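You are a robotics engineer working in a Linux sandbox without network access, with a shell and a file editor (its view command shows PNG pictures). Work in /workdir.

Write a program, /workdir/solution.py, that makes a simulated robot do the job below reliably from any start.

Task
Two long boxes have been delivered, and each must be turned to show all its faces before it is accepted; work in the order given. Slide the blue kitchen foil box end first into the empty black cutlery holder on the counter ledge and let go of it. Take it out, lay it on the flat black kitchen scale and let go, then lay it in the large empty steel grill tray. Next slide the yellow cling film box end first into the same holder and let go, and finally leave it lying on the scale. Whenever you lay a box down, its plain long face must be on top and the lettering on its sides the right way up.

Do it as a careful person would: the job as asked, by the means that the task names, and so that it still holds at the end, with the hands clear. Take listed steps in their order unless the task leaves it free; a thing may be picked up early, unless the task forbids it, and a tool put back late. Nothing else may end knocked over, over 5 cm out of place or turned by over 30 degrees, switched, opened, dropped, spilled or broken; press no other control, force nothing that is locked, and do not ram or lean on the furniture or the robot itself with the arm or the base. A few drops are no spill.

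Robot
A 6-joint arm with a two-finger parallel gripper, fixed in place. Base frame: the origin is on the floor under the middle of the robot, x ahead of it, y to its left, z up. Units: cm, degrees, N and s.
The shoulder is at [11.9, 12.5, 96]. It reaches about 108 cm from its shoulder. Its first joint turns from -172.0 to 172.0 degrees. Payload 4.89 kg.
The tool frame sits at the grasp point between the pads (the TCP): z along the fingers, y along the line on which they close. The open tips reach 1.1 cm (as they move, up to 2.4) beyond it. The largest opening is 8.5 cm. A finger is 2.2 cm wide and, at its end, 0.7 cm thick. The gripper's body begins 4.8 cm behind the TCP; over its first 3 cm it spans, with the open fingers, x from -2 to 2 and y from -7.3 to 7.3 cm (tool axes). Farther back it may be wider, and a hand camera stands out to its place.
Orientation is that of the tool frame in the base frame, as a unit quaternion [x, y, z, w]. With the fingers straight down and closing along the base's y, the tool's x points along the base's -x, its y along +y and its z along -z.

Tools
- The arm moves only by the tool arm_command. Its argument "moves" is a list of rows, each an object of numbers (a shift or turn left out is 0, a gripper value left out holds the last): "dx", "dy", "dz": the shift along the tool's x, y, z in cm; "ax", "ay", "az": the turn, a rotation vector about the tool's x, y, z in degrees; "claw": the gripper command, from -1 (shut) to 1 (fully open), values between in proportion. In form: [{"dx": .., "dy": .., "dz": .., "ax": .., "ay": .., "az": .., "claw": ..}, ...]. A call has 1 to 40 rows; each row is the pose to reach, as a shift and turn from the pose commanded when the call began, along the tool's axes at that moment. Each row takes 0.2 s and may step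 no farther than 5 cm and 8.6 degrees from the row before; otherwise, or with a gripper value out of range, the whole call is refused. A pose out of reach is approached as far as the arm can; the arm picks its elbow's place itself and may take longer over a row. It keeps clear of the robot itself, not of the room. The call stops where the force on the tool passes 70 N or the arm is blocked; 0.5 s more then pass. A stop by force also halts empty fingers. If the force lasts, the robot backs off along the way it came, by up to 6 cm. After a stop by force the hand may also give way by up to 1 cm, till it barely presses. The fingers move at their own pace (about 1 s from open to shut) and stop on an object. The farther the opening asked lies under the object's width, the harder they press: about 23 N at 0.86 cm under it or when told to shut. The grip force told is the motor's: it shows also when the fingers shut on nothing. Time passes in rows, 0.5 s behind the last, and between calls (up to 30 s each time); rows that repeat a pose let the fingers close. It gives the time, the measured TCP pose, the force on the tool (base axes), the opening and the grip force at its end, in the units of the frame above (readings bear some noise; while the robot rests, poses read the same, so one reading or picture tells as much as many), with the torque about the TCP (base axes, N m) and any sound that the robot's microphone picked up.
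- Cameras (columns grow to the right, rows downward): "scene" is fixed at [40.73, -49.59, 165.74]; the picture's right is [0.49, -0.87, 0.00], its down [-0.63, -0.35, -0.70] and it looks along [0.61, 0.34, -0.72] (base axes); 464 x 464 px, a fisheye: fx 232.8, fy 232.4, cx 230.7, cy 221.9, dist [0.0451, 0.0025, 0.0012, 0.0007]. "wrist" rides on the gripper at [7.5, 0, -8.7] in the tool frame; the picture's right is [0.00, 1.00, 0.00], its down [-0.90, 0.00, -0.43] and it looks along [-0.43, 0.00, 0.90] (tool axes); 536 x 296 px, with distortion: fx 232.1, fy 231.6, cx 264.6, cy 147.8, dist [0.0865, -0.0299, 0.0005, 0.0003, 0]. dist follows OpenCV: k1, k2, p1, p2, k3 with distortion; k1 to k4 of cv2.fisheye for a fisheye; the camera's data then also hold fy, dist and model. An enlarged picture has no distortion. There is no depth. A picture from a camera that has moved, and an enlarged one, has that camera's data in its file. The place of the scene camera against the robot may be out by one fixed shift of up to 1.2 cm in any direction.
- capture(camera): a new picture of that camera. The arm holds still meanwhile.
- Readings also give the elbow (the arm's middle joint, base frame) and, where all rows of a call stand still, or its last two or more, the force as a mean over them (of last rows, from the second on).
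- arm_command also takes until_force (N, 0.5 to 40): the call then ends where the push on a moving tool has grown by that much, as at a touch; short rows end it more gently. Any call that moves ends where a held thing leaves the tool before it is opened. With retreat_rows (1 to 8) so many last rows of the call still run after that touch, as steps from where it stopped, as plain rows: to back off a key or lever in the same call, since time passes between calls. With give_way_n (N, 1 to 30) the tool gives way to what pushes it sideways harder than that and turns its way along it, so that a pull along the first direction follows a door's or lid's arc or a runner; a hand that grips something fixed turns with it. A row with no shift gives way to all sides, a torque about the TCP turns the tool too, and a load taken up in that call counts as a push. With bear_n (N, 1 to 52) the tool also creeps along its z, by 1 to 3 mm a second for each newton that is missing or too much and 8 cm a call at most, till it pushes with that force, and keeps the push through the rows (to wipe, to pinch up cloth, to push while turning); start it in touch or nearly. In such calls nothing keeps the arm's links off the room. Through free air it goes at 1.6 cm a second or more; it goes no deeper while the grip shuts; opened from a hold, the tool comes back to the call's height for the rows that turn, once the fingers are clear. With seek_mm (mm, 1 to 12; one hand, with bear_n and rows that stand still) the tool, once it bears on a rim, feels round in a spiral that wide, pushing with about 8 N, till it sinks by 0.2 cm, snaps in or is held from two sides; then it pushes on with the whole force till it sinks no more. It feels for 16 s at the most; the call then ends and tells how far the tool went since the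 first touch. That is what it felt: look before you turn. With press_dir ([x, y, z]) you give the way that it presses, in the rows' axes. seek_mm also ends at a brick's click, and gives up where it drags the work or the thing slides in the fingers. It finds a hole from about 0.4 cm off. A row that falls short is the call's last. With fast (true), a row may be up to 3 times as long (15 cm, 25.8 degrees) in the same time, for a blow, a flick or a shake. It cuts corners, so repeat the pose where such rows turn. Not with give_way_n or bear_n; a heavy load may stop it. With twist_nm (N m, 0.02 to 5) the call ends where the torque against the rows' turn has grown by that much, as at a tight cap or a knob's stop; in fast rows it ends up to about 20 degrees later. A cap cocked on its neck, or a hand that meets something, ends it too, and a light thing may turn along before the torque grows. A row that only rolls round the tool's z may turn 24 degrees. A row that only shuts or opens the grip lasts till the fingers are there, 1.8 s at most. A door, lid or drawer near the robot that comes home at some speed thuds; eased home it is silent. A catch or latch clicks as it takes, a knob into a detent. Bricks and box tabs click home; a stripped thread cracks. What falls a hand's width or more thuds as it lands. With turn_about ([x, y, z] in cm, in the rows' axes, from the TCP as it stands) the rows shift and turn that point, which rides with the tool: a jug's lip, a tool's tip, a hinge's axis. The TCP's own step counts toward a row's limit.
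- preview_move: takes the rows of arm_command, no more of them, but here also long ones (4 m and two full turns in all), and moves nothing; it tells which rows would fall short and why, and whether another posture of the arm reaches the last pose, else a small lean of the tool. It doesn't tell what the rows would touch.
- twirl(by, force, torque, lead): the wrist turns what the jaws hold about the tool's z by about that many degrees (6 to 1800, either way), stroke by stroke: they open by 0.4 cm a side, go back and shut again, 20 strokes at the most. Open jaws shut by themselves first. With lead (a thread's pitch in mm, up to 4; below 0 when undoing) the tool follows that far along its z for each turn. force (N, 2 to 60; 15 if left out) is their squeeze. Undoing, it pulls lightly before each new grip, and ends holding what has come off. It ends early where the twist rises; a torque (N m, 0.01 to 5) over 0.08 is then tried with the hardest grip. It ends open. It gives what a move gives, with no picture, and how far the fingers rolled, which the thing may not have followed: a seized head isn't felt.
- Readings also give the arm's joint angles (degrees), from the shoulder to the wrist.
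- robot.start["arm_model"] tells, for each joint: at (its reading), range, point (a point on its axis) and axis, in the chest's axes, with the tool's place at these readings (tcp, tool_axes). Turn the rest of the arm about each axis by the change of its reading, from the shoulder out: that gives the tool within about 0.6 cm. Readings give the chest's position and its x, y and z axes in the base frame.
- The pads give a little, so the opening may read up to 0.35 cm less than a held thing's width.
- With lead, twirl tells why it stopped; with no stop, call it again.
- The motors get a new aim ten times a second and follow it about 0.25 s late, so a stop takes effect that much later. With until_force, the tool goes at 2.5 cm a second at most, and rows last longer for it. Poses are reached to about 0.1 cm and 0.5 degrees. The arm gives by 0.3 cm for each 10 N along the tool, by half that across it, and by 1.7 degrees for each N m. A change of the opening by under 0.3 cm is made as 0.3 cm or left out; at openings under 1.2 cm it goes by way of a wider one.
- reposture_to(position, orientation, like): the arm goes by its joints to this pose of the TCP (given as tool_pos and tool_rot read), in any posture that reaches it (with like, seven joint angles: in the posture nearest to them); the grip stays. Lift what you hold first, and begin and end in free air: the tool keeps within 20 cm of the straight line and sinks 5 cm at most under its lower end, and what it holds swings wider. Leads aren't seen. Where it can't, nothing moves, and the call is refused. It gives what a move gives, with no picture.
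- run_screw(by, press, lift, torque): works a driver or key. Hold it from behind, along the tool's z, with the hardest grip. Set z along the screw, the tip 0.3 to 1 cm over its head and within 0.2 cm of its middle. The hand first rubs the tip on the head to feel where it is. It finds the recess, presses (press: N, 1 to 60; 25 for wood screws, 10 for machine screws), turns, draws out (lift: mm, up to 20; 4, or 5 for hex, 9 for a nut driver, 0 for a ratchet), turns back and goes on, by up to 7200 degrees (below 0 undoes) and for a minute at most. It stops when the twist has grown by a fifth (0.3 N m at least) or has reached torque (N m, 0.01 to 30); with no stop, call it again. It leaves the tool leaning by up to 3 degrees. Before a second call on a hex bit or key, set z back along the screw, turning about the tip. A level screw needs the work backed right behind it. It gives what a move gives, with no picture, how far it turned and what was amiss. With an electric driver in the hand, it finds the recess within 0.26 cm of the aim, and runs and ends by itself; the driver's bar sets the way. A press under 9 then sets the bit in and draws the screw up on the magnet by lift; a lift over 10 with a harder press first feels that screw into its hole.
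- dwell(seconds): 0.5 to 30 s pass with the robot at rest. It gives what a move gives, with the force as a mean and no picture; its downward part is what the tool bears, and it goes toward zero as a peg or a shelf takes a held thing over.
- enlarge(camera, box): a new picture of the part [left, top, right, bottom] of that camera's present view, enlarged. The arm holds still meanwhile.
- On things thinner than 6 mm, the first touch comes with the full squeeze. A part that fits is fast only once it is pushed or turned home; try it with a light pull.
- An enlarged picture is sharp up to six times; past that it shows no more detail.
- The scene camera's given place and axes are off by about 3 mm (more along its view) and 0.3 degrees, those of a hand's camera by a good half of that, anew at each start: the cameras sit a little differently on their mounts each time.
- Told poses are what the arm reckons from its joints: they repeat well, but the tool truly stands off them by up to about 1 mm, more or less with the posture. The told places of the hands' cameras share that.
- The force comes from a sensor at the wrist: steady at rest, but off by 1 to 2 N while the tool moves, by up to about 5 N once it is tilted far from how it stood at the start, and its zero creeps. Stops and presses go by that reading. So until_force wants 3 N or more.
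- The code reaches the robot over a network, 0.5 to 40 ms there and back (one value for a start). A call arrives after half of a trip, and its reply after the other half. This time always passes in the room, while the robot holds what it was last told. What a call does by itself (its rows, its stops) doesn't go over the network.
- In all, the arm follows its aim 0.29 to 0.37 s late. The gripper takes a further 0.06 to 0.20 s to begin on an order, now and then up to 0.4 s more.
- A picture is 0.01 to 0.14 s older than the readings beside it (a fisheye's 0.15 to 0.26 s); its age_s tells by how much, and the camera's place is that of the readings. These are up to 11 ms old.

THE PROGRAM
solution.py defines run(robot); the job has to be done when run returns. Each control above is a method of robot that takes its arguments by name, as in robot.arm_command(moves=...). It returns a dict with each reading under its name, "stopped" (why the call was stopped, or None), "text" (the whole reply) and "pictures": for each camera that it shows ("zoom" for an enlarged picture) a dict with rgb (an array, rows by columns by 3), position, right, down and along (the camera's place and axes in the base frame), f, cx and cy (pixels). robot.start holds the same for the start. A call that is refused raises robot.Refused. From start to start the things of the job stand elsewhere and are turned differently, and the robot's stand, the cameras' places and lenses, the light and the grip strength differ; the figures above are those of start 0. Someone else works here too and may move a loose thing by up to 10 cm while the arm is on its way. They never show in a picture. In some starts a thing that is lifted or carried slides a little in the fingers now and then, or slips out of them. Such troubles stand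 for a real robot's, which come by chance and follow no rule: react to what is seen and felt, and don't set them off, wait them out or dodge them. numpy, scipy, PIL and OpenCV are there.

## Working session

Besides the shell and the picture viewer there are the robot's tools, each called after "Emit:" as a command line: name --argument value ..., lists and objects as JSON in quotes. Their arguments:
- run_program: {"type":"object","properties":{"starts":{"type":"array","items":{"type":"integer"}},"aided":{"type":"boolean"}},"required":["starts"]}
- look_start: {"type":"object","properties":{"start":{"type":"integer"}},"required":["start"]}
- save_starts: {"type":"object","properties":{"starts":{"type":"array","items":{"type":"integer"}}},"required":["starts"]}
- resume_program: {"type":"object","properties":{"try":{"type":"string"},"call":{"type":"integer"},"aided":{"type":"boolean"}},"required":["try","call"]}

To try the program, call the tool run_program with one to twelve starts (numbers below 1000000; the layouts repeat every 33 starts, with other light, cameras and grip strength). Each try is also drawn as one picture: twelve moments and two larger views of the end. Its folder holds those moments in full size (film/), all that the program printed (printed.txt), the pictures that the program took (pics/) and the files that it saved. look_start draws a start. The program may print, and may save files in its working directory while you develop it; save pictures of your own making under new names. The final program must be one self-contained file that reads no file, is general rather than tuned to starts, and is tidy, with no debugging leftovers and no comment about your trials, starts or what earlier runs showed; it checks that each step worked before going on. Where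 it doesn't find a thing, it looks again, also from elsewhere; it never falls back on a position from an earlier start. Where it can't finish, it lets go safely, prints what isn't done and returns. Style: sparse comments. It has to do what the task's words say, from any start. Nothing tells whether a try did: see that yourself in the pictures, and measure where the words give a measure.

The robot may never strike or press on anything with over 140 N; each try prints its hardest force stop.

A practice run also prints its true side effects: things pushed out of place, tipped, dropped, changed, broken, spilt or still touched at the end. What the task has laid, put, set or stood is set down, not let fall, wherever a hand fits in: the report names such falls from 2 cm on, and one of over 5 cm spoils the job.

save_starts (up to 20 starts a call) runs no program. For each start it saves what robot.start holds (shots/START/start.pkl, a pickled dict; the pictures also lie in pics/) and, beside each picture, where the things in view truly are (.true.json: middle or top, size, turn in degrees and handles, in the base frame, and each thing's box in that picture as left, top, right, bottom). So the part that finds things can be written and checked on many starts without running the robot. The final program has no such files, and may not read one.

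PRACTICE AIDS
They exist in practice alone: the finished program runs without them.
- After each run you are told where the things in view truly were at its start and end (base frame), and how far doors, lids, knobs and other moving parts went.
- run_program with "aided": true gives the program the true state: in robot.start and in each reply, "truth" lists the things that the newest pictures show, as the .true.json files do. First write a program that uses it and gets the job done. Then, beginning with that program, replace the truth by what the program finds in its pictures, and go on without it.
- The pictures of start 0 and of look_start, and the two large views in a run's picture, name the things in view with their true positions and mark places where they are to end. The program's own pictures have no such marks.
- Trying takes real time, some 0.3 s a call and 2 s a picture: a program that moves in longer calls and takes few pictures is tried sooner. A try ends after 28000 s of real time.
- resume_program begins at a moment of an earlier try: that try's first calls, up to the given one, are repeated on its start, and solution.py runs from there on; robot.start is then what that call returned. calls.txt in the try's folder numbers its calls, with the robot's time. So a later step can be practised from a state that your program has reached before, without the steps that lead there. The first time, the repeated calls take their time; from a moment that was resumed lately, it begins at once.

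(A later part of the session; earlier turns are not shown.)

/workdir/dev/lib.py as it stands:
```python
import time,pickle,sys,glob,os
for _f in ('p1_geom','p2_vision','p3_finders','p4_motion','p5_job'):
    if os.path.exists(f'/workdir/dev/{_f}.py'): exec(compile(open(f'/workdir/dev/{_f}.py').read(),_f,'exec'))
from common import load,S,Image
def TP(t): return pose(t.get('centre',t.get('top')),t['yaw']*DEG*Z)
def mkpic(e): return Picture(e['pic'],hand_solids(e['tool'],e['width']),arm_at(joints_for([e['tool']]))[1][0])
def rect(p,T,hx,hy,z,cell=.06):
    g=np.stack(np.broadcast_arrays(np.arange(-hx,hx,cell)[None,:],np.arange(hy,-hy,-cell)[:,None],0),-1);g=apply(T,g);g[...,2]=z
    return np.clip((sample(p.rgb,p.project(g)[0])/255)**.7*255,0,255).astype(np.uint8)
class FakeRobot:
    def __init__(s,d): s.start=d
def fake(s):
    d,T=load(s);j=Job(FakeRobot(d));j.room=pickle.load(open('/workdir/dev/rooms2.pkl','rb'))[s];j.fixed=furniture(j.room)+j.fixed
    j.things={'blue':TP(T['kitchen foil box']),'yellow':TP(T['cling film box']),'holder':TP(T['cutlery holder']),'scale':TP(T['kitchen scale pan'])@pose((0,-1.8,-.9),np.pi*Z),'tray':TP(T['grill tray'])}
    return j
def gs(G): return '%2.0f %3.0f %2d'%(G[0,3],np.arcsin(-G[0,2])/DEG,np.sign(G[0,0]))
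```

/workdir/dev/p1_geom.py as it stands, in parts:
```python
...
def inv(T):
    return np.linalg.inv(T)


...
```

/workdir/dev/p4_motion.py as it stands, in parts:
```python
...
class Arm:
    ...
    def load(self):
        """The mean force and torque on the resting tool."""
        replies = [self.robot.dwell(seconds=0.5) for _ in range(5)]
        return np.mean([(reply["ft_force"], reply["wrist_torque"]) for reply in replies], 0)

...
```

```bash
cd /workdir; cat dev/p2_vision.py dev/p4_motion.py; cat dev/wrap.py dev/ev.py dev/ed.py dev/vb.py
```

```text
# ---------------------------------------------------------------- pictures

class Picture:
    """A wrist camera picture, with a coarse depth map of what is known to block the view."""

    CELL = 4

    def __init__(self, data, in_front, links):
        self.eye = np.array(data["position"], float)
        self.axes = np.array([data["right"], data["down"], data["along"]], float)
        self.focal = np.array([data["f"], data.get("fy", data["f"])])
        self.centre = np.array([data["cx"], data["cy"]])
        self.dist = np.array(data.get("dist", np.zeros(5)), float)
        rgb = cv2.GaussianBlur(np.asarray(data["rgb"], np.float32), (0, 0), 0.6)
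        self.grey = np.log(rgb.mean(2) + 12)
        self.warmth = np.log(rgb[..., 0] + 12) - np.log(rgb[..., 2] + 12)
        self.glare = np.clip((rgb[..., 1] - max(0.9 * rgb[..., 1].max(), 195)) / 10, 0, 1)
        self.rgb = rgb
        rows, columns = np.array(self.grey.shape) // self.CELL
        pixels = (np.mgrid[:rows, :columns][::-1].transpose(1, 2, 0) + 0.5) * self.CELL - 0.5
        xy = cv2.undistortPoints(((pixels - self.centre) / self.focal).reshape(-1, 1, 2), np.eye(3), self.dist)
        self.rays = unit(np.c_[xy[:, 0], np.ones(len(xy))] @ self.axes).reshape(rows, columns, 3)
        self.depth = np.full((rows, columns), 1e3, np.float32)
        for centre, radius in zip(links - self.eye, LINK_RADII + 0.5):
            along = self.rays @ centre
            covered = (along > 0) & (centre @ centre - along ** 2 < radius ** 2)
            self.depth[covered] = np.minimum(self.depth, along)[covered]
        self.depth = self.behind(in_front).depth

    def behind(self, solids):
        """The same picture with these solids blocking the view as well."""
        other = copy.copy(self)
        depth = np.min([self.depth + 1e3] + [distance_along(s, self.eye, self.rays) for s in solids], 0)
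        other.depth = np.minimum(self.depth, cv2.erode(depth.astype(np.float32), np.ones((3, 3))))
        return other

    def project(self, points):
        """Pixels of the points, and whether each is in view."""
        p = ((points - self.eye) @ self.axes.T).astype(np.float32)
        x, y, z = p[..., 0], p[..., 1], np.maximum(p[..., 2], 1e-3)
        reach = np.sqrt(x * x + y * y + z * z)
        x, y = np.clip(x / z, -1.3, 1.3), np.clip(y / z, -0.8, 0.8)
        k1, k2, p1, p2, k3 = map(float, self.dist)
        r2 = x * x + y * y
        gain = 1 + r2 * (k1 + r2 * (k2 + r2 * k3)) + 2 * (p2 * x + p1 * y)
        u = (x * gain + p2 * r2) * float(self.focal[0]) + float(self.centre[0])
        v = (y * gain + p1 * r2) * float(self.focal[1]) + float(self.centre[1])
        rows, columns = self.depth.shape
        i, j = np.clip(v / self.CELL, 0, rows - 1).astype(int), np.clip(u / self.CELL, 0, columns - 1).astype(int)
        inside = (u > 1) & (v > 1) & (u < self.grey.shape[1] - 2) & (v < self.grey.shape[0] - 2)
        return np.stack([u, v], -1), inside & (reach < self.depth[i, j] + 2.5)


def sample(image, uv):
    flat = uv.reshape(-1, uv.shape[-2], 2)
    values = cv2.remap(image, flat, None, cv2.INTER_LINEAR, borderMode=cv2.BORDER_REPLICATE)
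    return values.reshape(uv.shape[:-1] + image.shape[2:])


def plan_view(picture, image, centre, radius, cell, z):
    """The image redrawn on a level plane, indexed [x, y], and the part of it that is seen."""
    n = int(radius / cell)
    ticks = np.arange(-n, n + 1) * cell
    uv, seen = picture.project(np.stack(np.broadcast_arrays(centre[0] + ticks[:, None], centre[1] + ticks, z), -1))
    return sample(image, uv), seen.astype(np.float32)


def soft(strength, half_way):
    strength = np.maximum(strength, 0)
    return strength / (strength + half_way)


# ---------------------------------------------------------------- level edges: the room, scale, tray and holder

Fit = collections.namedtuple("Fit", "pose score seen")


def outline(hx, hy, z, sign=0, corner=1.0, weight=1.0):
    """Level edges as (axis they face, x, y, z, half length, sign of the step in brightness, weight)."""
    return ([(0, s * hx, 0, z, hy - corner, s * sign, weight) for s in (-1, 1)]
            + [(1, 0, s * hy, z, hx - corner, s * sign, weight) for s in (-1, 1)])


def edge_search(pictures, edges, centre, reach, yaws, cell, contrast, bonus=None):
    """The place within reach of centre, and the yaw, at which the edges fit the pictures best."""
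    extent = max(np.hypot(abs(x) + half * axis, abs(y) + half * (1 - axis)) for axis, x, y, _, half, _, _ in edges)
    radius = extent + reach * 1.42 + 4 * cell
    n, m = int(radius / cell), int(reach / cell)
    planes = {z: [plan_view(p, cv2.GaussianBlur(p.grey, (0, 0), 0.1 + 1.2 * cell), centre, radius, cell, z)
                  for p in pictures] for z in {edge[3] for edge in edges}}
    ticks = np.arange(-m, m + 1) * cell
    grid = np.stack(np.broadcast_arrays(ticks[:, None], ticks, 0), -1)
    piece, k = 2 * int(1.5 / cell + 1) + 1, max(1, round(0.2 / cell))
    best = Fit(None, -np.inf, 0)
    for yaw in yaws:
        turn = cv2.getRotationMatrix2D((n, n), -yaw / DEG, 1)
        turned = {z: [[cv2.warpAffine(a, turn, a.shape, borderMode=cv2.BORDER_REPLICATE) for a in view]
                      for view in views] for z, views in planes.items()}
        responses, total, in_view = {}, 0, 0
        for axis, x, y, z, half, sign, weight in edges:
            if (axis, z, sign) not in responses:
                summed = count = 0
                for grey, seen in turned[z]:
                    smooth = cv2.blur(grey, (piece, 1) if axis == 0 else (1, piece))
                    before, after = np.roll(smooth, k, axis), np.roll(smooth, -k, axis)
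                    step = sign * (after - before) if sign else cv2.magnitude(after - before, 2 * smooth - before - after)
                    summed, count = summed + seen * soft(step, contrast), count + seen
                responses[axis, z, sign] = summed, count
            length = 2 * int(half / cell) + 1
            i, j = n + round(x / cell), n + round(y / cell)
            summed, count = (cv2.blur(a, (length, 1) if axis == 0 else (1, length))[i - m:i + m + 1, j - m:j + m + 1]
                             for a in responses[axis, z, sign])
            total, in_view = total + weight * (summed + 0.04) / (count + 0.2), in_view + weight * np.minimum(count, 1)
        weights = sum(edge[6] for edge in edges)
        places = apply(pose((*centre[:2], 0), yaw * Z), grid)
        score = total / weights + (bonus(places, yaw) if bonus else 0)
        at = np.unravel_index(np.argmax(score), score.shape)
        if score[at] > best.score:
            best = Fit(pose(places[at], yaw * Z), score[at], in_view[at] / weights)
    return best


# ---------------------------------------------------------------- keeping clear

JOINT_SWEEP = np.array([70.0, 70.0, 55.0, 35.0, 30.0, 18.0])


class Space:
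    """The clearance of the arm, and of a box that it holds, from a set of solids and from itself."""

    def __init__(self, solids, width=OPEN, grasp=None):
        self.solids, self.grasp = list(solids), grasp
        self.spheres = hand_spheres(width)
        if grasp is not None:
            self.spheres = np.vstack([self.spheres, np.c_[apply(inv(grasp), BOX_SPHERES[:, :3]), BOX_SPHERES[:, 3]]])

    def gaps(self, q):
        tools, links = arm_at(q)
        carried = self.spheres[:, :3] @ tools[:, :3, :3].transpose(0, 2, 1) + tools[:, None, :3, 3]
        points = np.concatenate([links[:, 3:], carried], 1)
        room = np.min([distance_to(solid, points) for solid in self.solids], 0)
        far = links[:, :FAR_LINKS]
        squares = dot(carried, carried)[..., None] + dot(far, far)[:, None] - 2 * carried @ far.transpose(0, 2, 1)
        own = (np.sqrt(abs(squares)) - LINK_RADII[:FAR_LINKS]).min(-1)
        room[:, -own.shape[1]:] = np.minimum(room[:, -own.shape[1]:], own)
        return room - np.r_[LINK_RADII[3:], self.spheres[:, 3]], tools

    def end_cost(self, tools):
        """Dislikes things just past the ends of the held box, which may slide along itself unseen."""
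        points = (tools @ inv(self.grasp) @ np.array([(-22, 0, 0, 1), (22, 0, 0, 1)]).T)[:, :3].transpose(0, 2, 1)
        room = np.min([distance_to(solid, points) for solid in self.solids], 0)
        return (np.maximum(7 - room, 0) ** 2).sum(1)

    def clearance(self, tools):
        """The least gap at each tool pose; -inf where the arm cannot take it."""
        q = joints_for(tools)
        reached = in_range(q)
        least = np.full(reached.shape, -np.inf)
        if reached.any():
            least[reached] = self.gaps(q[reached])[0].min(1)
        return least


def resample(path, step=None, count=None):
    along = np.r_[0, np.cumsum(np.linalg.norm(np.diff(path, axis=0) * JOINT_SWEEP, axis=1) + 1e-6)]
    at = np.linspace(0, along[-1], count or int(along[-1] / step) + 2)
    return np.stack([np.interp(at, along, joint) for joint in path.T], 1)


def find_path(space, start, goal, room=None, rounds=4):
    """A smooth way through joint space between two tool poses, as tool poses; None if there is none."""
    ends = joints_for([start, goal])
    if not np.isfinite(ends).all():
        return None
    needed = min(1.5, space.gaps(ends)[0].min() - 0.25)
    inward = X if room is None else room[:3, 0]
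    rng = np.random.default_rng(0)

    def penalty(q):
        gaps, tools = space.gaps(q)
        cost = (np.maximum(7 - gaps, 0) ** 2).sum(1) * 0.1 + 12 * np.maximum(5 - gaps.min(1), 0) ** 2
        cost += (np.maximum(3 - gaps, 0) ** 2).sum(1) * 6
        if space.grasp is not None:
            middle = (tools @ inv(space.grasp))[:, :3, 3]
            cost += np.maximum(12 - (middle - room[:3, 3]) @ inward, 0) ** 2 * 0.3 + 3 * space.end_cost(tools)
        return cost

    def guess():
        ways = [shifted(T, Z * up - inward * back) for T, (back, ups) in
                zip((start, goal), [(rng.uniform(0, 20), (0, rng.uniform(0, 35))) for _ in "ab"]) for up in ups]
        vias = joints_for(ways)[[0, 1, 3, 2]]
        vias = vias[in_range(vias) & (abs(vias[:, 5] - ends[[0, 0, 1, 1], 5]) < 1)]
        return resample(np.vstack([ends[0], vias, ends[1]]), count=count)

    def objective(inner):
        path = np.vstack([ends[0], inner.reshape(-1, 6) / JOINT_SWEEP, ends[1]])
        steps = np.diff(path, axis=0) * JOINT_SWEEP
        nudged = path[1:-1, None] + np.vstack([np.zeros(6), np.diag(1e-3 / JOINT_SWEEP)])
        costs = penalty(nudged.reshape(-1, 6)).reshape(-1, 7)
        slope = (costs[:, 1:] - costs[:, :1]) / 1e-3 + 4 * (steps[:-1] - steps[1:])
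        return costs[:, 0].sum() + 2 * (steps ** 2).sum(), slope.ravel()

    direct = resample(ends, step=1.5)
    if space.gaps(direct)[0].min() > (4 if len(direct) > 12 else needed) and space.grasp is None:
        return arm_at(direct)[0]
    count = int(np.clip(len(direct) / 2 + 8, 10, 40))
    bounds = list(zip(np.minimum(JOINT_MIN, ends.min(0)) * JOINT_SWEEP,
                      np.maximum(JOINT_MAX, ends.max(0)) * JOINT_SWEEP)) * (count - 2)
    for _ in range(rounds):
        guesses = [resample(ends, count=count)] + [guess() for _ in range(25)]
        first = min(guesses, key=lambda p: penalty(p).sum() + 2 * ((np.diff(p, axis=0) * JOINT_SWEEP) ** 2).sum())
        best = minimize(objective, (first[1:-1] * JOINT_SWEEP).ravel(), jac=True, method="L-BFGS-B",
                        bounds=bounds, options={"maxiter": 80, "ftol": 1e-4}).x
        path = resample(np.vstack([ends[0], best.reshape(-1, 6) / JOINT_SWEEP, ends[1]]), step=1.0)
        if space.gaps(path)[0].min() > needed:
            return arm_at(path)[0]
    return None


# ---------------------------------------------------------------- driving the arm

class Setback(Exception):
    """A step did not work out; look again and repeat it."""


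class Arm:
    def __init__(self, robot):
        self.robot, self.reading = robot, robot.start
        self.aim = self.tool
        self.claw = 1.0

    @property
    def tool(self):
        return pose(self.reading["tool_pos"], Rotation.from_quat(self.reading["tool_rot"]).as_rotvec())

    @property
    def width(self):
        return self.reading["gripper_width"]

    @property
    def gripping(self):
        return self.reading["grip_force"] > 6 and self.width > 5.2

    def send(self, poses, **options):
        rows = []
        for T in poses:
            D = inv(self.aim) @ T
            values = (*D[:3, 3], *rotvec_of(D) / DEG, self.claw)
            rows.append(dict(zip(("dx", "dy", "dz", "ax", "ay", "az", "claw"), map(float, values))))
        try:
            self.reading = self.robot.arm_command(moves=rows, **options)
        except self.robot.Refused as refusal:
            raise Setback(f"the arm refused a move ({refusal})")
        distance, angle = gap(self.tool, poses[-1])
        arrived = not self.reading["stopped"] and distance < 1.2 and angle < 3 * DEG
        self.aim = poses[-1] if arrived else self.tool
        return arrived

    def follow(self, way, pace=1.0, **options):
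        """Goes along closely spaced poses, easing in and out; tells whether it got to the last."""
        way = [self.aim, *way]
        moves = [gap(a, b) for a, b in zip(way, way[1:])]
        rows = np.r_[0, np.cumsum([max(d / 4.0, a / (7 * DEG)) / pace + 1e-6 for d, a in moves])]
        n = int(rows[-1]) + 3
        speed = np.minimum(np.minimum(np.arange(1, n + 1), np.arange(n, 0, -1)), 3)
        poses = []
        for at in np.cumsum(speed) / speed.sum() * rows[-1]:
            i = int(np.clip(np.searchsorted(rows, at), 1, len(way) - 1))
            D, t = inv(way[i - 1]) @ way[i], (at - rows[i - 1]) / (rows[i] - rows[i - 1])
            poses.append(way[i - 1] @ pose(D[:3, 3] * t, rotvec_of(D) * t))
        poses.append(poses[-1])
        for part in np.array_split(np.array(poses), (len(poses) + 39) // 40):
            if not self.send(part, **options):
                return False
        self.aim = self.tool
        return True

    def line(self, goal, pace=0.5, **options):
        return self.follow(straight(self.aim, goal), pace, **options)

    def open_to(self, width):
        self.claw = float(np.clip(2 * width / OPEN - 1, -1, 1))
        self.send([self.aim] * 3)
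        for _ in range(4):
            before = self.width
            self.send([self.aim])
            if abs(self.width - before) < 0.05:
                break

    def load(self):
        """The mean force and torque on the resting tool."""
        replies = [self.robot.dwell(seconds=0.5) for _ in range(5)]
        return np.mean([(reply["ft_force"], reply["wrist_torque"]) for reply in replies], 0)

    def picture(self):
        tool = self.tool
        data = self.robot.capture(camera="wrist")["pictures"]["wrist"]
        return Picture(data, hand_solids(tool, self.width), arm_at(joints_for([tool]))[1][0])


def looking(eye, target, up):
    """The tool pose that puts the wrist camera at eye, facing target, with up at the picture's top."""
    along = unit(target - eye)
    down = unit(along * (up @ along) - up)
    axes = np.c_[np.cross(down, along), down, along] @ EYE_AXES
    return frame(eye - axes @ EYE, axes[:, 0], axes[:, 2])


def viewpoints(points, space, screens, now, inward, shun):
    """Reachable tool poses that show the points past the hand and the screens, best first."""
    middle = points.mean(0)
    holding = space.grasp is not None
    sideways = (-39, -30, 30, 39) if holding else (0,)
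    aims = [pose(EYE) @ pose(rotvec=EYE_AXES[0] * a * DEG) @ pose(rotvec=EYE_AXES[1] * b * DEG) @ pose(-EYE)
            for a in (-2, -12) for b in sideways]
    tools = []
    for distance, rise, turn in itertools.product((28, 36, 44, 52), (25, 38, 50, 62, 74, 85), range(-75, 76, 15)):
        ahead = Rotation.from_rotvec(turn * DEG * Z).apply(inward)
        T = looking(middle + distance * (np.sin(rise * DEG) * Z - np.cos(rise * DEG) * ahead), middle, -ahead)
        tools += [T @ aim for aim in aims]
    tools = np.array(tools)
    tools = tools[space.clearance(tools) > 3.5]
    eyes = tools[:, :3, :3] @ EYE + tools[:, :3, 3]
    local = (points - tools[:, None, :3, 3]) @ tools[:, :3, :3]
    x, y, z = np.moveaxis((local - EYE) @ EYE_AXES.T, -1, 0)
    seen = (abs(x) < 1.02 * z) & (abs(y) < 0.57 * z)
    for solid in hand_solids(pose(), 5.8 if holding else OPEN) + ([(inv(space.grasp), BOX + 0.3)] if holding else []):
        seen &= ~hides(solid, EYE, local)
    for solid in screens:
        seen &= ~hides(solid, eyes[:, None], points)
    offsets = eyes - middle
    travel = np.linalg.norm((joints_for(tools) - joints_for(now)) * JOINT_SWEEP, axis=1)
    cost = -12 * seen.mean(1) + np.linalg.norm(offsets, axis=1) / 25 + travel / 60 - 1.5 * unit(offsets)[:, 2]
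    if holding:
        cost += 2 * abs((tools @ inv(space.grasp))[:, 2, 0]) + 0.1 * space.end_cost(tools)
    for eye in shun:
        cost += 4 * np.maximum(1 - np.arccos(np.clip(unit(offsets) @ unit(eye - middle), -1, 1)) / (30 * DEG), 0)
    return tools[np.argsort(cost)]


# ---------------------------------------------------------------- grasps

def grasp_at(offset, pitch, side):
    """The tool in the box's frame, coming at the plain face and leaning toward the box's +x end by pitch."""
    depth = min(2.3, 2.55 * np.cos(pitch) - 1.1 * abs(np.sin(pitch)))
    return pose((offset, 0, BOX[2] - depth), pitch * Y) @ frame((0, 0, 0), side * X, -Z)


def grasps_within(reach, step):
    """Grasps on the plain face that keep the camera off the box, and how much each is disliked."""
    found = [(grasp_at(offset, pitch * DEG, side), 0.3 * offset ** 2 + (pitch / 30) ** 2) for offset, pitch, side
             in itertools.product(np.arange(-reach, reach + 0.1, step), range(-45, 46, 5), (-1, 1))]
    return map(np.array, zip(*[(G, cost) for G, cost in found if apply(G, CAMERA)[2] > BOX[2] + 3.5]))


def rake_at(offset, lean):
    """The open fingers, camera underneath, just behind the box's top edge at +y and leaning over it."""
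    along, under = np.array([0, np.sin(lean), -np.cos(lean)]), np.array([0, -np.cos(lean), -np.sin(lean)])
    return frame((offset, BOX[1] + RAKE_GAP, BOX[2]) - 1.1 * under + 0.9 * along, under, along)


RAKE_GAP = 1.5
GRASPS, GRASP_COSTS = grasps_within(3, 1.0)
DRAGS, DRAG_COSTS = grasps_within(7.5, 1.5)
RAKES, RAKE_COSTS = map(np.array, zip(*[(rake_at(offset, lean * DEG), 0.05 * offset ** 2 + (lean / 40) ** 2)
                                        for offset in range(-10, 11, 2) for lean in range(25, 61, 5)]))


# ---- DEV WRAPPER
import pickle, time, traceback
_NAMES={'blue':'kitchen foil box','yellow':'cling film box','holder':'cutlery holder','scale':'kitchen scale pan','tray':'grill tray'}
_T={};_LOG=[];_F=open('trace.txt','w');_t0=time.time()
def _w(*a): print(*a,file=_F,flush=True)
def _err(name,T):
    t=_T.get(_NAMES.get(name))
    if t is None or T is None: return ''
    c=np.array(t.get('centre',t.get('top')),float)
    if name=='scale': c=apply(pose(c,t['yaw']*DEG*Z),(0,-1.8,-.9))
    d=(T[:3,3]-c)@T[:3,:3]
    return 'err %.2f %.2f %.2f yaw %.1f tilt %s/%.1f'%(*d,(yaw_of(T)/DEG-t['yaw']+90)%180-90,t.get('tilt'),np.arcsin(T[2,0])/DEG)
class _R:
    def __init__(s,r): s.r=r;s.start=r.start;s.Refused=r.Refused;s.n=0;s.upd(r.start)
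    def upd(s,x):
        for t in x.get('truth',[]) or []: _T[t['name']]=t
        return x
    def capture(s,**k):
        s.n+=1;x=s.upd(s.r.capture(**k));s.last=x;return x
    def dwell(s,**k):
        s.n+=1;return s.r.dwell(**k)
    def arm_command(s,**k):
        s.n+=1;x=s.upd(s.r.arm_command(**k))
        if x['stopped'] or 'sound' in x['text'] or 'hear' in x['text']: _w('     [%d]'%s.n,x['tool_pos'],x['ft_force'],x['gripper_width'],x['grip_force'],str(x['stopped'])[:70],[l for l in x['text'].split('\n') if 'sound' in l or 'hear' in l])
        return x
    def __getattr__(s,n): return getattr(s.r,n)
def _hook(cls,name,post):
    f=getattr(cls,name)
    def g(self,*a,**k):
        try: r=f(self,*a,**k)
        except Setback as e:
            _w('  !!',name,e);raise
        post(self,r,*a,**k);return r
    setattr(cls,name,g)
_J=[]
def _pic(self,r):
    r.n=self.robot.n;j=_J[0]
    _LOG.append(dict(n=r.n,pic=self.robot.last['pictures']['wrist'],tool=self.tool,width=self.width,truth=dict(_T),things=dict(j.things),held=j.held,grasp=j.grasp))
_hook(Arm,'picture',_pic)
def _find(s,r,name,pics,guess): _w('   find',name,[p.n for p in pics],'s%.2f v%.2f'%(r.score,r.seen),_err(name,r.pose))
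_hook(Scene,'find',_find)
_hook(Scene,'locate',lambda s,r,name:_w('  located',name,_err(name,s.things[name])))
_hook(Scene,'survey',lambda s,r:_w('room',inv(s.room)[:2,3].round(1),round(yaw_of(s.room)/DEG),'cast %.2f'%s.cast))
def _g(G): return 'off %.1f depth %.2f pitch %.1f side %d'%(G[0,3],3-max(abs(G[2,3]),abs(G[1,3])),np.arcsin(-G[0,2])/DEG,np.sign(G[0,0]))
_hook(Job,'pick',lambda s,r,c,G:_w(' picked',c,_g(G),'t=%.0f'%(time.time()-_t0)))
_hook(Job,'slide',lambda s,r,c,p:_w(' slid',c))
_hook(Job,'put',lambda s,r,p,g:_w(' put',p,'yaw',round((yaw_of(inv(s.things.get(p,s.room))@g)/DEG+90)%180-90)))
_hook(Scene,'read_faces',lambda s,r,c,p:_w('  faces',roll_votes(s.views(c,p),s.things[c]).round(1),'up %.1f'%s.things[c][2,2]))
_ps=plan_slide
def plan_slide(s,c,p):
    r=_ps(s,c,p);_w(' plan_slide',None if r is None else (r[0][:3,3].round(1),r[0][:3,2].round(2),r[1].round(1),r[2]));return r
def _wr(s): return np.r_[s.arm.reading['ft_force'],s.arm.reading['wrist_torque']]
def _rc(s,r,c):
    s._z=_wr(s);_w('  recheck',_err(c,s.things[c]))
_hook(Job,'recheck',_rc)
_b=Job.balance
def _bal(s,f,t):
    b=s.arm.tool@inv(s.grasp);_w('  balance',f.round(2),'com',((b[:3,3]-s.arm.tool[:3,3]-100*np.cross(Z,t)/min(f[2],-.5))@b[:3,:3])[:2].round(2),_err(s.held,b));_b(s,f,t)
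Job.balance=_bal
_hook(Job,'grip',lambda s,r,c:_w('  grip %.2f'%s.squeeze,s.arm.width,s.arm.reading['grip_force']))
_hook(Scene,'check_grasp',lambda s,r,p:_w('  in hand [%d]'%s.arm.robot.n,_g(s.grasp),_err(s.held,s.arm.tool@inv(s.grasp))))
_hook(Job,'lower',lambda s,r,g:_w('  lower',r,'%.2f'%(s.arm.tool-g)[2,3]))
_hook(Job,'complete',lambda s,r,c,p:_w('DONE',c,p,'[%d]'%s.arm.robot.n))
_i=Job.__init__
def _init(s,r): _i(s,r);_J.append(s)
Job.__init__=_init
_run=run
def run(robot):
    try: _run(_R(robot))
    except Exception: _w(traceback.format_exc());print(traceback.format_exc()[-300:])
    pickle.dump(dict(log=_LOG,room=_J[0].room,cast=_J[0].cast),open('log.pkl','wb'))
from lib import *
import re
NAMES={'blue':'kitchen foil box','yellow':'cling film box','holder':'cutlery holder','scale':'kitchen scale pan','tray':'grill tray'}
def cases(name,pat='012*'):
    for d in sorted(glob.glob('/workdir/runs/'+pat)):
        if not os.path.exists(d+'/log.pkl'): continue
        D=pickle.load(open(d+'/log.pkl','rb'));L={e['n']:e for e in D['log']}
        for m in re.finditer(r'find %s \[([\d, ]+)\] s([\d.-]+)'%name,open(d+'/trace.txt').read()):
            es=[L[int(n)] for n in m.group(1).split(',')]
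            if len(es)>2 or NAMES[name] not in es[-1]['truth']: continue
            ps=[]
            for e in es:
                j=Job(FakeRobot(dict(tool_pos=[0,0,0],tool_rot=[0,0,0,1])));j.room=D['room'];j.fixed=furniture(j.room)+j.fixed;j.things=e['things'];j.held=e['held'];j.grasp=e['grasp'];j.cast=D['cast']
                p=mkpic(e).behind(j.screens(name))
                if j.held: p=p.behind([(e['tool']@inv(j.grasp),BOX+.4)])
                ps.append(p)
            yield d[-7:].split('start')[-1],es,ps,j,es[-1]['truth'][NAMES[name]]
def err(name,T,t):
    c=np.array(t.get('centre',t.get('top')),float)
    if name=='scale': c=apply(pose(c,t['yaw']*DEG*Z),(0,-1.8,-.9))
    return (*((T[:3,3]-c)@T[:3,:3])[:2],(yaw_of(T)/DEG-t['yaw']+90)%180-90)
def sub(path,pairs):
    s=open(path).read()
    for a,b in pairs:
        assert s.count(a)==1,(path,a[:60],s.count(a))
        s=s.replace(a,b)
    open(path,'w').write(s)
def between(path,a,b,new):
    s=open(path).read();i=s.index(a);j=s.index(b,i);open(path,'w').write(s[:i]+new+s[j:])
P='/workdir/dev/p5_job.py'
from ev import *
run,col=sys.argv[1:3];D=pickle.load(open(f'/workdir/runs/{run}/log.pkl','rb'));L={e['n']:e for e in D['log']};ims=[]
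for n in sys.argv[3:]:
    e=L[int(n)];p=mkpic(e);T=TP(e['truth'][NAMES[col]]);uv,_=p.project(apply(T,SIGNS*BOX));c=uv.mean(0);k=2.4
    M=np.array([[k,0,260-k*c[0]],[0,k,220-k*c[1]]]);im=cv2.warpAffine(cv2.cvtColor(np.asarray(e['pic']['rgb'],np.uint8),cv2.COLOR_RGB2BGR),M,(520,440),flags=cv2.INTER_CUBIC)
    for q in uv@M[:,:2].T+M[:,2]: cv2.circle(im,tuple(q.round().astype(int)),2,(0,0,255),-1)
    cv2.putText(im,n,(3,14),0,.5,(0,0,255));ims.append(im)
if len(ims)%2 and len(ims)>1: ims.append(ims[0]*0)
cv2.imwrite('/workdir/dev/a.png',np.vstack([np.hstack(ims[i:i+2]) for i in range(0,len(ims),2)]))
```

```bash
cd /workdir; ls runs | tr '\n' ' '; cat runs/015_start46/printed.txt; cat runs/015_start46/trace.txt | cut -c1-170 | head -230
```

```text
002_start1 004_start1 005_start1 006_start1 007_start22 008_start21 008_start22 008_start8 009_start18 009_start32 010_start0 010_start10 010_start19 010_start27 011_start0 011_start3 012_start0 012_start1 012_start10 012_start20 012_start21 012_start22 012_start24 012_start27 012_start28 012_start3 013_start10 013_start21 013_start22 013_start28 013_start3 013_start42 013_start47 013_start49 013_start50 013_start58 013_start62 013_start64 014_start21 015_start10 015_start28 015_start35 015_start39 015_start44 015_start45 015_start46 015_start49 015_start50 015_start56 015_start62 015_start63 blue box to the holder: the box could not be lifted
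yellow box to the holder: the arm was stopped on its way
   find blue [2, 4, 6] s0.71 v1.95 err -0.20 0.03 0.00 yaw 0.4 tilt 0/0.0
   find yellow [2, 4, 6] s0.74 v2.47 err -0.33 0.14 0.00 yaw 0.2 tilt 0/0.0
   find scale [2, 4, 6] s0.52 v1.00 err -0.20 0.14 0.00 yaw 0.0 tilt None/0.0
   find tray [2, 4, 6] s0.50 v0.49 err -0.75 0.33 0.05 yaw 1.5 tilt 0/0.0
room [-32. -30.] -5 cast 0.12
   find holder [8] s0.73 v1.00 err 0.43 0.10 0.00 yaw 1.0 tilt 0/0.0
   find holder [8, 10] s0.80 v1.00 err 0.12 0.20 0.00 yaw 0.0 tilt 0/0.0
  located holder err 0.12 0.20 0.00 yaw 0.0 tilt 0/0.0
   find blue [12] s0.81 v0.94 err -0.13 0.14 0.00 yaw 0.5 tilt 0/0.0
   find blue [12, 14] s0.84 v1.91 err -0.13 0.17 0.00 yaw 0.6 tilt 0/0.0
  faces [ 1. -1. -1. -1.] up 1.0
  located blue err -0.13 0.17 0.00 yaw 0.6 tilt 0/0.0
   find blue [16] s0.77 v0.69 err -0.12 -0.24 0.00 yaw 0.4 tilt 0/0.0
  recheck err -0.13 -0.23 0.00 yaw 0.4 tilt 0/0.0
   find blue [18] s0.70 v0.42 err 3.22 -0.22 0.00 yaw 0.2 tilt 0/0.0
  recheck err -0.13 -0.22 0.00 yaw 0.3 tilt 0/0.0
  grip 5.30 5.89 23.3
     [28] [38.6, -5.02, 100.69] [-0.2, 0.4, 0.2] 5.33 0.0 stopped in row 8: the held thing left the tool; the commanded pose is  []
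  !! pick the box could not be lifted
   find blue [33] s0.82 v1.00 err -0.20 0.19 0.00 yaw -0.1 tilt 0/0.0
   find blue [33, 35] s0.85 v1.95 err -0.15 0.22 0.00 yaw -0.1 tilt 0/0.0
  faces [ 1. -1. -1. -1.] up 1.0
  located blue err -0.15 0.22 0.00 yaw -0.1 tilt 0/0.0
   find blue [37] s0.76 v0.69 err -0.21 -0.22 0.00 yaw -0.3 tilt 0/0.0
  recheck err -0.15 -0.22 0.00 yaw -0.3 tilt 0/0.0
   find blue [39] s0.70 v0.40 err -0.00 -0.19 0.00 yaw -0.5 tilt 0/0.0
  recheck err -0.15 -0.18 0.00 yaw -0.3 tilt 0/0.0
  grip 5.30 5.89 24.2
  in hand [50] off 0.9 depth 2.12 pitch 14.7 side -1 err -0.03 0.02 -0.00 yaw -0.8 tilt 1/0.3
  balance [ 0.54  0.72 -5.38] com [-2.73  1.47] err -0.03 0.02 -0.00 yaw -0.8 tilt 1/0.3
 picked blue off 1.0 depth 2.18 pitch 15.0 side -1 t=330
  in hand [57] off -1.8 depth 2.12 pitch 14.7 side -1 err 2.80 0.08 0.28 yaw -0.4 tilt 49/44.2
   find holder [57] s0.70 v0.82 err 0.33 0.22 0.00 yaw 0.8 tilt 0/0.0
  located holder err 0.12 0.20 0.00 yaw 0.0 tilt 0/0.0
  in hand [59] off -1.8 depth 2.12 pitch 14.7 side -1 err 2.79 0.10 0.29 yaw -0.4 tilt 49/44.2
   find holder [59] s0.71 v0.87 err 0.43 0.40 0.00 yaw 2.8 tilt 0/0.0
  located holder err 0.12 0.20 0.00 yaw 0.0 tilt 0/0.0
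  in hand [61] off -1.7 depth 0.94 pitch 17.8 side -1 err 3.46 0.03 0.04 yaw -0.8 tilt 2/3.1
     [64] [46.37, -0.78, 95.13] [-0.9, -0.1, -3.1] 5.89 23.6 stopped in row 16: the force on the tool changed by as much as was ask []
  lower True 0.07
  in hand [65] off -1.7 depth 0.94 pitch 17.8 side -1 err 3.43 0.01 0.07 yaw -0.2 tilt 0/0.2
 put counter yaw -60
   find blue [70] s0.80 v1.00 err 0.15 -0.26 0.00 yaw 0.2 tilt 0/0.0
   find blue [70, 72] s0.75 v2.00 err -0.05 -0.19 0.00 yaw 0.1 tilt 0/0.0
  faces [0. 0. 0. 0.] up 1.0
  located blue err -0.05 -0.19 0.00 yaw 0.1 tilt 0/0.0
   find blue [74] s0.81 v0.69 err 0.00 -0.05 0.00 yaw 0.1 tilt 0/0.0
  recheck err -0.05 -0.06 0.00 yaw 0.1 tilt 0/0.0
   find blue [76] s0.77 v0.42 err -0.02 -0.07 0.00 yaw 0.2 tilt 0/0.0
  recheck err -0.05 -0.07 0.00 yaw 0.2 tilt 0/0.0
  grip 5.30 5.89 22.6
  in hand [87] off 1.0 depth 2.12 pitch 15.0 side -1 err -0.01 0.10 0.02 yaw 0.2 tilt 0/-0.0
  balance [-0.52 -0.14 -5.4 ] com [-0.06  1.65] err -0.01 0.10 0.02 yaw 0.2 tilt 0/-0.0
 picked blue off 1.0 depth 2.18 pitch 15.0 side -1 t=582
  in hand [94] off 1.0 depth 2.12 pitch 15.0 side -1 err -0.00 0.09 0.05 yaw 0.1 tilt 50/44.6
   find holder [94] s0.75 v0.92 err 0.32 0.11 0.00 yaw -1.0 tilt 0/0.0
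  located holder err 0.12 0.20 0.00 yaw 0.0 tilt 0/0.0
  in hand [96] off 1.0 depth 2.12 pitch 15.0 side -1 err -0.02 0.07 0.01 yaw 25.5 tilt 90/89.8
     [100] [77.75, 8.5, 133.42] [7.0, 1.9, -5.5] 5.89 23.2 stopped in row 17: the force on the tool changed by as much as was ask []
  lower True 0.01
 put holder yaw 0
   find blue [105] s0.79 v0.57 err 0.00 0.05 0.15 yaw -48.0 tilt 90/90.0
   find blue [105, 107] s0.73 v1.17 err 0.00 0.05 -0.14 yaw -48.0 tilt 90/90.0
  faces [0. 0. 0. 0.] up 0.0
  located blue err 0.00 0.05 -0.14 yaw -48.0 tilt 90/90.0
   find holder [109] s0.50 v1.00 err 12.52 -1.54 0.00 yaw 8.6 tilt 0/0.0
  located holder err 0.12 0.20 0.00 yaw 0.0 tilt 0/0.0
DONE blue holder [109]
   find scale [111] s0.64 v1.00 err -0.20 -0.16 0.00 yaw 0.0 tilt None/0.0
   find scale [111, 113] s0.56 v1.00 err -0.30 -0.26 0.00 yaw 0.0 tilt None/0.0
  located scale err -0.30 -0.26 0.00 yaw 0.0 tilt None/0.0
   find blue [115] s0.77 v0.54 err 0.00 -0.07 -0.07 yaw -48.0 tilt 90/90.0
  recheck err 0.00 0.05 -0.14 yaw -48.0 tilt 90/90.0
   find blue [117] s0.62 v0.23 err 0.00 -0.07 0.26 yaw -48.0 tilt 90/90.0
  recheck err 0.00 0.05 -0.14 yaw -48.0 tilt 90/90.0
  grip 5.30 5.89 23.5
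  in hand [127] off 1.0 depth 2.13 pitch 15.1 side -1 err -0.01 0.01 -0.12 yaw 0.8 tilt 90/89.8
 picked blue off 1.0 depth 2.18 pitch 15.0 side -1 t=869
  in hand [129] off 1.0 depth 2.13 pitch 15.1 side -1 err 0.21 0.07 -0.03 yaw 0.1 tilt 30/-2.1
   find scale [129] s0.52 v0.63 err -0.14 0.30 0.00 yaw 0.8 tilt None/0.0
  located scale err -0.30 -0.26 0.00 yaw 0.0 tilt None/0.0
  in hand [131] off 1.0 depth 2.13 pitch 15.1 side -1 err 0.23 0.01 0.01 yaw -0.2 tilt 1/0.0
     [134] [46.06, -40.41, 95.65] [-1.2, -1.0, -2.2] 5.89 23.1 stopped in row 17: the force on the tool changed by as much as was ask []
  lower True -0.02
  in hand [135] off 1.0 depth 2.13 pitch 15.1 side -1 err 0.25 0.03 -0.01 yaw -0.3 tilt 0/-0.5
 put scale yaw 0
   find blue [140] s0.81 v1.00 err -0.06 0.24 0.00 yaw -0.4 tilt 0/0.0
   find blue [140, 142] s0.64 v2.00 err -0.13 -0.06 0.00 yaw -0.1 tilt 0/0.0
  faces [ 1. -1. -1. -1.] up 1.0
  located blue err -0.13 -0.06 0.00 yaw -0.1 tilt 0/0.0
   find scale [144] s0.57 v0.71 err 0.05 -0.46 0.00 yaw 0.0 tilt None/0.0
  located scale err -0.30 -0.26 0.00 yaw 0.0 tilt None/0.0
DONE blue scale [144]
   find tray [146] s0.65 v0.80 err -0.06 0.44 0.05 yaw 0.5 tilt 0/0.0
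   find tray [146, 148] s0.65 v1.00 err -0.06 0.44 0.05 yaw 0.5 tilt 0/0.0
  located tray err -0.06 0.44 0.05 yaw 0.5 tilt 0/0.0
   find blue [150] s0.79 v0.73 err 0.24 -0.17 0.00 yaw -0.7 tilt 0/0.0
  recheck err -0.13 -0.15 0.00 yaw -0.5 tilt 0/0.0
   find blue [152] s0.81 v0.50 err 6.14 -0.10 0.00 yaw -0.5 tilt 0/0.0
  recheck err -0.13 -0.10 0.00 yaw -0.5 tilt 0/0.0
  grip 5.30 5.89 22.8
  in hand [163] off -0.0 depth 2.31 pitch -5.0 side -1 err -0.18 -0.03 0.05 yaw -0.5 tilt 0/-0.0
  balance [-0.12  0.02 -6.08] com [0.09 0.12] err -0.18 -0.03 0.05 yaw -0.5 tilt 0/-0.0
 picked blue off 0.0 depth 2.30 pitch -5.0 side -1 t=1149
  in hand [170] off -0.0 depth 2.31 pitch -5.0 side -1 err -0.13 0.04 0.05 yaw -0.3 tilt 27/14.2
   find tray [170] s0.50 v0.35 err 0.24 0.44 0.05 yaw 0.0 tilt 0/0.0
  located tray err -0.06 0.44 0.05 yaw 0.5 tilt 0/0.0
  in hand [172] off -0.0 depth 2.31 pitch -5.0 side -1 err -0.14 -0.08 0.05 yaw -0.5 tilt 0/0.2
     [175] [39.53, -78.14, 94.1] [0.2, 0.6, -2.3] 5.89 22.5 stopped in row 17: the force on the tool changed by as much as was ask []
  lower True 0.01
  in hand [176] off -0.0 depth 2.31 pitch -5.0 side -1 err -0.14 -0.02 0.01 yaw -0.5 tilt 0/0.1
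 put tray yaw -27
   find blue [181] s0.84 v1.00 err 0.06 -0.30 0.00 yaw -0.3 tilt 0/0.0
   find blue [181, 183] s0.72 v2.00 err -0.20 -0.20 0.00 yaw -0.1 tilt 0/0.0
  faces [0. 0. 0. 0.] up 1.0
  located blue err -0.20 -0.20 0.00 yaw -0.1 tilt 0/0.0
   find tray [185] s0.66 v0.61 err -0.06 0.24 0.05 yaw 0.0 tilt 0/0.0
  located tray err -0.06 0.44 0.05 yaw 0.5 tilt 0/0.0
DONE blue tray [185]
   find yellow [187] s0.89 v0.96 err -0.17 0.29 0.00 yaw -0.3 tilt 0/0.0
   find yellow [187, 189] s0.83 v1.96 err -0.11 0.29 0.00 yaw -0.6 tilt 0/0.0
  faces [ 1. -1. -1. -1.] up 1.0
  located yellow err -0.11 0.29 0.00 yaw -0.6 tilt 0/0.0
   find yellow [191] s0.91 v0.77 err -0.45 -0.04 0.00 yaw 0.2 tilt 0/0.0
  recheck err -0.11 -0.04 0.00 yaw 0.2 tilt 0/0.0
   find yellow [193] s0.91 v0.73 err -0.33 -0.00 0.00 yaw 0.3 tilt 0/0.0
  recheck err -0.11 -0.01 0.00 yaw 0.2 tilt 0/0.0
  grip 5.30 5.89 23.3
  in hand [204] off 1.0 depth 2.13 pitch 15.0 side 1 err -0.16 0.05 0.01 yaw 0.2 tilt 0/-0.0
  balance [-0.12  0.08 -5.68] com [-0.88 -0.15] err -0.16 0.05 0.01 yaw 0.2 tilt 0/-0.0
 picked yellow off 1.0 depth 2.18 pitch 15.0 side 1 t=1425
     [210] [54.75, -1.09, 104.09] [0.8, 0.2, 0.2] 5.33 0.1 stopped in row 5: the held thing left the tool; the commanded pose is  []
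  !! locate the arm was stopped on its way
   find yellow [214] s0.85 v0.93 err -0.16 0.27 0.00 yaw -0.3 tilt 0/0.0
   find yellow [214, 216] s0.88 v1.88 err -0.25 0.27 0.00 yaw -0.2 tilt 0/0.0
  faces [ 1. -1. -1. -1.] up 1.0
  located yellow err -0.25 0.27 0.00 yaw -0.2 tilt 0/0.0
   find yellow [218] s0.90 v0.77 err -0.41 -0.05 0.00 yaw 0.4 tilt 0/0.0
  recheck err -0.25 -0.05 0.00 yaw 0.3 tilt 0/0.0
   find yellow [220] s0.91 v0.73 err -0.16 -0.02 0.00 yaw 0.2 tilt 0/0.0
  recheck err -0.25 -0.03 0.00 yaw 0.3 tilt 0/0.0
  grip 5.30 5.89 23.4
  in hand [231] off 1.0 depth 2.23 pitch 15.1 side 1 err -0.20 -0.04 -0.04 yaw 0.4 tilt 0/0.2
  balance [ 0.22  0.08 -5.62] com [-0.82  0.74] err -0.20 -0.04 -0.04 yaw 0.4 tilt 0/0.2
 picked yellow off 1.0 depth 2.18 pitch 15.0 side 1 t=1547
  in hand [238] off 1.0 depth 2.23 pitch 15.1 side 1 err -0.22 -0.05 0.02 yaw 0.5 tilt 34/-30.1
   find holder [238] s0.64 v0.85 err 0.13 0.30 0.00 yaw 0.5 tilt 0/0.0
  located holder err 0.12 0.20 0.00 yaw 0.0 tilt 0/0.0
  in hand [240] off 1.0 depth 2.23 pitch 15.1 side 1 err 0.95 0.04 0.12 yaw 71.9 tilt 91/89.5
     [244] [77.79, 8.3, 134.45] [6.8, 1.5, -4.8] 5.89 23.2 stopped in row 11: the force on the tool changed by as much as was ask []
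     [245] [77.75, 8.31, 134.45] [6.8, 1.4, -4.4] 5.89 23.7 stopped in row 4: the force on the tool changed by as much as was aske []
  lower True 1.01
 put holder yaw 0
   find yellow [250] s0.72 v0.60 err 0.00 -0.45 0.72 yaw 31.0 tilt 90/90.0
   find yellow [250, 252] s0.73 v1.21 err 0.00 -0.23 0.11 yaw 31.0 tilt 90/90.0
  faces [0. 0. 0. 0.] up 0.0
  located yellow err 0.00 -0.23 0.11 yaw 31.0 tilt 90/90.0
   find holder [254] s0.68 v0.79 err 0.03 0.60 0.00 yaw 0.5 tilt 0/0.0
  located holder err 0.12 0.20 0.00 yaw 0.0 tilt 0/0.0
DONE yellow holder [254]
   find yellow [256] s0.71 v0.54 err 0.00 0.01 -0.22 yaw 31.0 tilt 90/90.0
  recheck err 0.00 -0.23 0.11 yaw 31.0 tilt 90/90.0
   find yellow [258] s0.65 v0.27 err 0.00 -0.05 0.47 yaw 31.0 tilt 90/90.0
  recheck err 0.00 -0.23 0.11 yaw 31.0 tilt 90/90.0
  grip 5.30 5.89 23.4
  in hand [268] off 1.1 depth 2.29 pitch 10.2 side -1 err 2.04 0.04 0.29 yaw -22.4 tilt 91/89.6
 picked yellow off 1.0 depth 2.30 pitch 10.0 side -1 t=1772
  in hand [270] off 1.1 depth 2.29 pitch 10.2 side -1 err 2.09 0.06 0.25 yaw 0.1 tilt 38/5.8
   find scale [270] s0.58 v0.69 err -0.00 0.29 0.00 yaw -0.5 tilt None/0.0
  located scale err -0.30 -0.26 0.00 yaw 0.0 tilt None/0.0
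  in hand [272] off 1.1 depth 2.29 pitch 10.2 side -1 err 2.07 -0.01 0.27 yaw 0.1 tilt 1/0.3
     [275] [46.17, -40.44, 95.78] [-0.6, -0.3, -2.0] 5.89 23.6 stopped in row 16: the force on the tool changed by as much as was ask []
  lower True 0.27
  in hand [276] off 1.1 depth 2.29 pitch 10.2 side -1 err 2.08 -0.04 0.29 yaw 0.6 tilt 0/-0.3
 put scale yaw 0
   find yellow [281] s0.74 v1.00 err -0.20 0.23 0.00 yaw -0.2 tilt 0/0.0
   find yellow [281, 283] s0.61 v1.99 err -0.25 -0.26 0.00 yaw 0.1 tilt 0/0.0
  faces [ 0.9 -0.9 -0.9 -0.9] up 1.0
  located yellow err -0.25 -0.26 0.00 yaw 0.1 tilt 0/0.0
   find scale [285] s0.62 v0.70 err -0.20 -0.26 0.00 yaw 0.0 tilt None/0.0
  located scale err -0.30 -0.26 0.00 yaw 0.0 tilt None/0.0
DONE yellow scale [285]
   find blue [287] s0.81 v0.96 err 0.17 -0.31 0.00 yaw -0.3 tilt 0/0.0
   find blue [287, 289] s0.70 v1.97 err -0.27 -0.18 0.00 yaw -0.0 tilt 0/0.0
  faces [0. 0. 0. 0.] up 1.0
  located blue err -0.27 -0.18 0.00 yaw -0.0 tilt 0/0.0
   find tray [291] s0.64 v0.69 err 0.04 0.44 0.05 yaw 0.5 tilt 0/0.0
  located tray err -0.06 0.44 0.05 yaw 0.5 tilt 0/0.0
DONE blue tray [291]
```

```bash
cd /workdir/dev; cat > bal.py <<'E'
from ev import *
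rows=[]
for d in sorted(glob.glob('/workdir/runs/01[45]*')):
    D=pickle.load(open(d+'/log.pkl','rb'));L={e['n']:e for e in D['log']}
    for m in re.finditer(r'in hand \[(\d+)\].*\n  balance \[(.*?)\] com \[(.*?)\] err (\S+) (\S+)',open(d+'/trace.txt').read()):
        e=L[int(m.group(1))];f=np.array(m.group(2).split(),float);c=np.array(m.group(3).split(),float);er=np.array([m.group(4),m.group(5)],float)
        b=e['tool']@inv(e['grasp']);z=e['tool'][:3,2]
        # shift of estimate per cm of sensor distance
        s=-z; dt=np.cross(z,f)/100
        dl=(s+100*np.cross(Z,dt)/f[2])
        k=-(dl@b[:3,:3])[:2]
        rows.append((d[-7:],f,c,er,k,e['held']))
y=np.concatenate([r[2]-r[3] for r in rows]);k=np.concatenate([r[4] for r in rows])
Ls=-(k@y)/(k@k);print('L',Ls,'rms',y.std(),(y+Ls*k).std())
for r in rows: print(r[0],r[5],r[1],(r[2]-r[3]).round(2),(r[2]-r[3]+Ls*r[4]).round(2),r[3])
E
python3 bal.py
```

```text
Traceback (most recent call last):
  File "/workdir/dev/bal.py", line 4, in <module>
    D=pickle.load(open(d+'/log.pkl','rb'));L={e['n']:e for e in D['log']}
                  ~~~~^^^^^^^^^^^^^^^^^^^
FileNotFoundError: [Errno 2] No such file or directory: '/workdir/runs/014_start21/log.pkl'
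```

```bash
cd /workdir/dev; sed -i 's/01\[45\]\*/015*/' bal.py; python3 bal.py
```

```text
L 12.922162690088353 rms 0.9441861574922605 0.5289517087567104
start10 blue [ 0.12 -0.06 -5.22] [0.01 0.07] [-0.1  -0.23] [-0.02  0.12]
start10 blue [-0.04  0.14 -5.5 ] [ 0.07 -0.44] [-0.01 -0.11] [-0.11  0.06]
start10 yellow [ 0.62  0.12 -5.52] [0.07 0.24] [1.27 0.54] [-0.68 -0.02]
start28 blue [ 0.86 -0.66 -5.48] [1.12 2.  ] [-0.45  0.1 ] [-0.07 -0.07]
start28 blue [-0.5  -0.06 -5.88] [0.11 0.19] [-0.8  0.1] [-0.24 -0.07]
start28 yellow [ 0.02 -0.58 -5.88] [-1.17 -1.21] [-1.25 -0.06] [ 0.69 -0.02]
start35 blue [-0.3  -0.48 -5.24] [0.8  0.47] [-0.48  0.14] [ 0.1  -0.08]
start35 blue [ 0.54  0.04 -4.98] [-0.46 -1.37] [ 0.41 -0.28] [-0.17  0.  ]
start35 yellow [ 0.22  0.38 -4.94] [0.03 1.14] [0.27 0.02] [-0.27  0.04]
start39 blue [ 0.74 -0.34 -4.7 ] [-0.49  2.45] [0.07 0.31] [-0.03 -0.02]
start39 blue [-0.14  0.34 -5.1 ] [ 0.94 -0.71] [ 0.12 -0.31] [-0.15 -0.07]
start39 yellow [ 0.66  0.48 -5.48] [-0.96  1.92] [-0.79  0.16] [-0.67 -0.04]
start39 yellow [ 0.66 -0.14 -4.92] [1.75 0.44] [0.03 0.52] [-0.3  -0.03]
start44 blue [-0.32  0.4  -6.02] [-1.92 -0.01] [-0.87  0.31] [ 0.11 -0.1 ]
start44 blue [ 0.28  0.3  -5.1 ] [-1.06 -0.63] [-0.29  0.07] [-0.06 -0.09]
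start44 blue [ 0.32 -0.2  -5.22] [-0.72  0.48] [ 0.04 -0.07] [-0.03  0.  ]
start44 yellow [-0.3  -0.44 -5.46] [ 0.52 -1.02] [-0.31 -0.17] [ 0.06 -0.08]
start45 blue [ 0.18  0.04 -5.9 ] [-0.59  0.9 ] [-0.52  0.49] [-0.21  0.  ]
start45 blue [ 0.4   0.14 -6.08] [ 0.08 -0.28] [ 0.95 -0.1 ] [-0.05  0.01]
start45 yellow [ 0.16  0.1  -5.7 ] [-0.76 -0.5 ] [-0.47 -0.22] [-0.03  0.03]
start46 blue [ 0.54  0.72 -5.38] [-2.7   1.45] [-0.85  0.47] [-0.03  0.02]
start46 blue [-0.52 -0.14 -5.4 ] [-0.05  1.55] [-0.27  0.33] [-0.01  0.1 ]
start46 blue [-0.12  0.02 -6.08] [0.27 0.15] [0.01 0.17] [-0.18 -0.03]
start46 yellow [-0.12  0.08 -5.68] [-0.72 -0.2 ] [-0.44 -0.05] [-0.16  0.05]
start46 yellow [ 0.22  0.08 -5.62] [-0.62  0.78] [-0.76  0.24] [-0.2  -0.04]
start49 blue [-0.26 -0.4  -5.5 ] [ 0.39 -0.81] [-0.49 -0.04] [0.09 0.01]
start49 blue [-0.34  0.5  -5.4 ] [ 1.73 -1.55] [ 1.1  -0.34] [-0.08 -0.08]
start49 blue [ 0.24  0.58 -5.42] [ 1.91 -0.81] [1.26 0.4 ] [-0.04  0.02]
start49 blue [ 0.2   0.18 -5.74] [ 1.76 -0.13] [1.45 0.31] [-0.07 -0.05]
start49 yellow [ 0.22 -0.1  -5.5 ] [-0.72  0.54] [-0.51  0.01] [ 0.14 -0.08]
start49 yellow [-0.44 -0.02 -5.08] [ 0.79 -1.07] [-0.1  -0.41] [ 0.17 -0.08]
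start50 blue [-0.52 -0.08 -5.36] [-0.31 -1.2 ] [-0.51  0.03] [-0.02 -0.06]
start50 blue [-0.6  0.1 -5.6] [ 1.69 -0.57] [ 0.28 -0.39] [-0.1  -0.07]
start50 blue [ 0.08  0.64 -5.52] [-0.45 -1.72] [-0.29 -0.22] [-0.13 -0.04]
start50 yellow [ 0.4  -0.38 -5.92] [1.04 1.32] [1.21 0.14] [ 0.27 -0.09]
start56 blue [ 0.24  0.1  -5.32] [-0.93 -0.33] [-0.39 -0.06] [-0.01  0.06]
start56 blue [-0.26  0.08 -5.36] [-0.29  0.43] [0.3  0.21] [-0.01 -0.03]
start56 yellow [ 0.    0.04 -5.06] [0.63 0.13] [0.72 0.16] [-5.58 -0.02]
start56 yellow [ 0.42 -0.02 -5.44] [0.63 0.27] [ 1.45 -0.03] [-5.83  0.03]
start56 yellow [-0.06 -0.22 -5.1 ] [0.74 0.49] [0.55 0.06] [-5.44 -0.11]
start56 yellow [ 0.24  0.28 -5.2 ] [ 0.11 -0.45] [ 0.84 -0.05] [-5.88 -0.02]
start56 yellow [ 0.06  0.18 -5.18] [-0.   -0.25] [0.32 0.11] [0.   0.04]
start62 blue [-0.2  -0.3  -5.98] [ 0.52 -0.46] [-0.19 -0.12] [-0.09  0.05]
start62 blue [ 0.32 -0.24 -6.02] [0.27 0.59] [0.92 0.11] [-0.02  0.03]
start62 yellow [ 0.16 -0.58 -5.86] [-0.33 -0.44] [-1.3  -0.07] [-0.22  0.02]
start63 blue [ 0.2   0.08 -5.62] [-0.67  0.59] [-0.51  0.13] [0.14 0.06]
start63 blue [-0.06 -0.04 -6.06] [0.24 0.25] [0.12 0.16] [-0.07  0.02]
start63 yellow [ 0.3   0.12 -6.2 ] [-1.45 -0.65] [-0.92 -0.42] [ 0.11 -0.05]
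```

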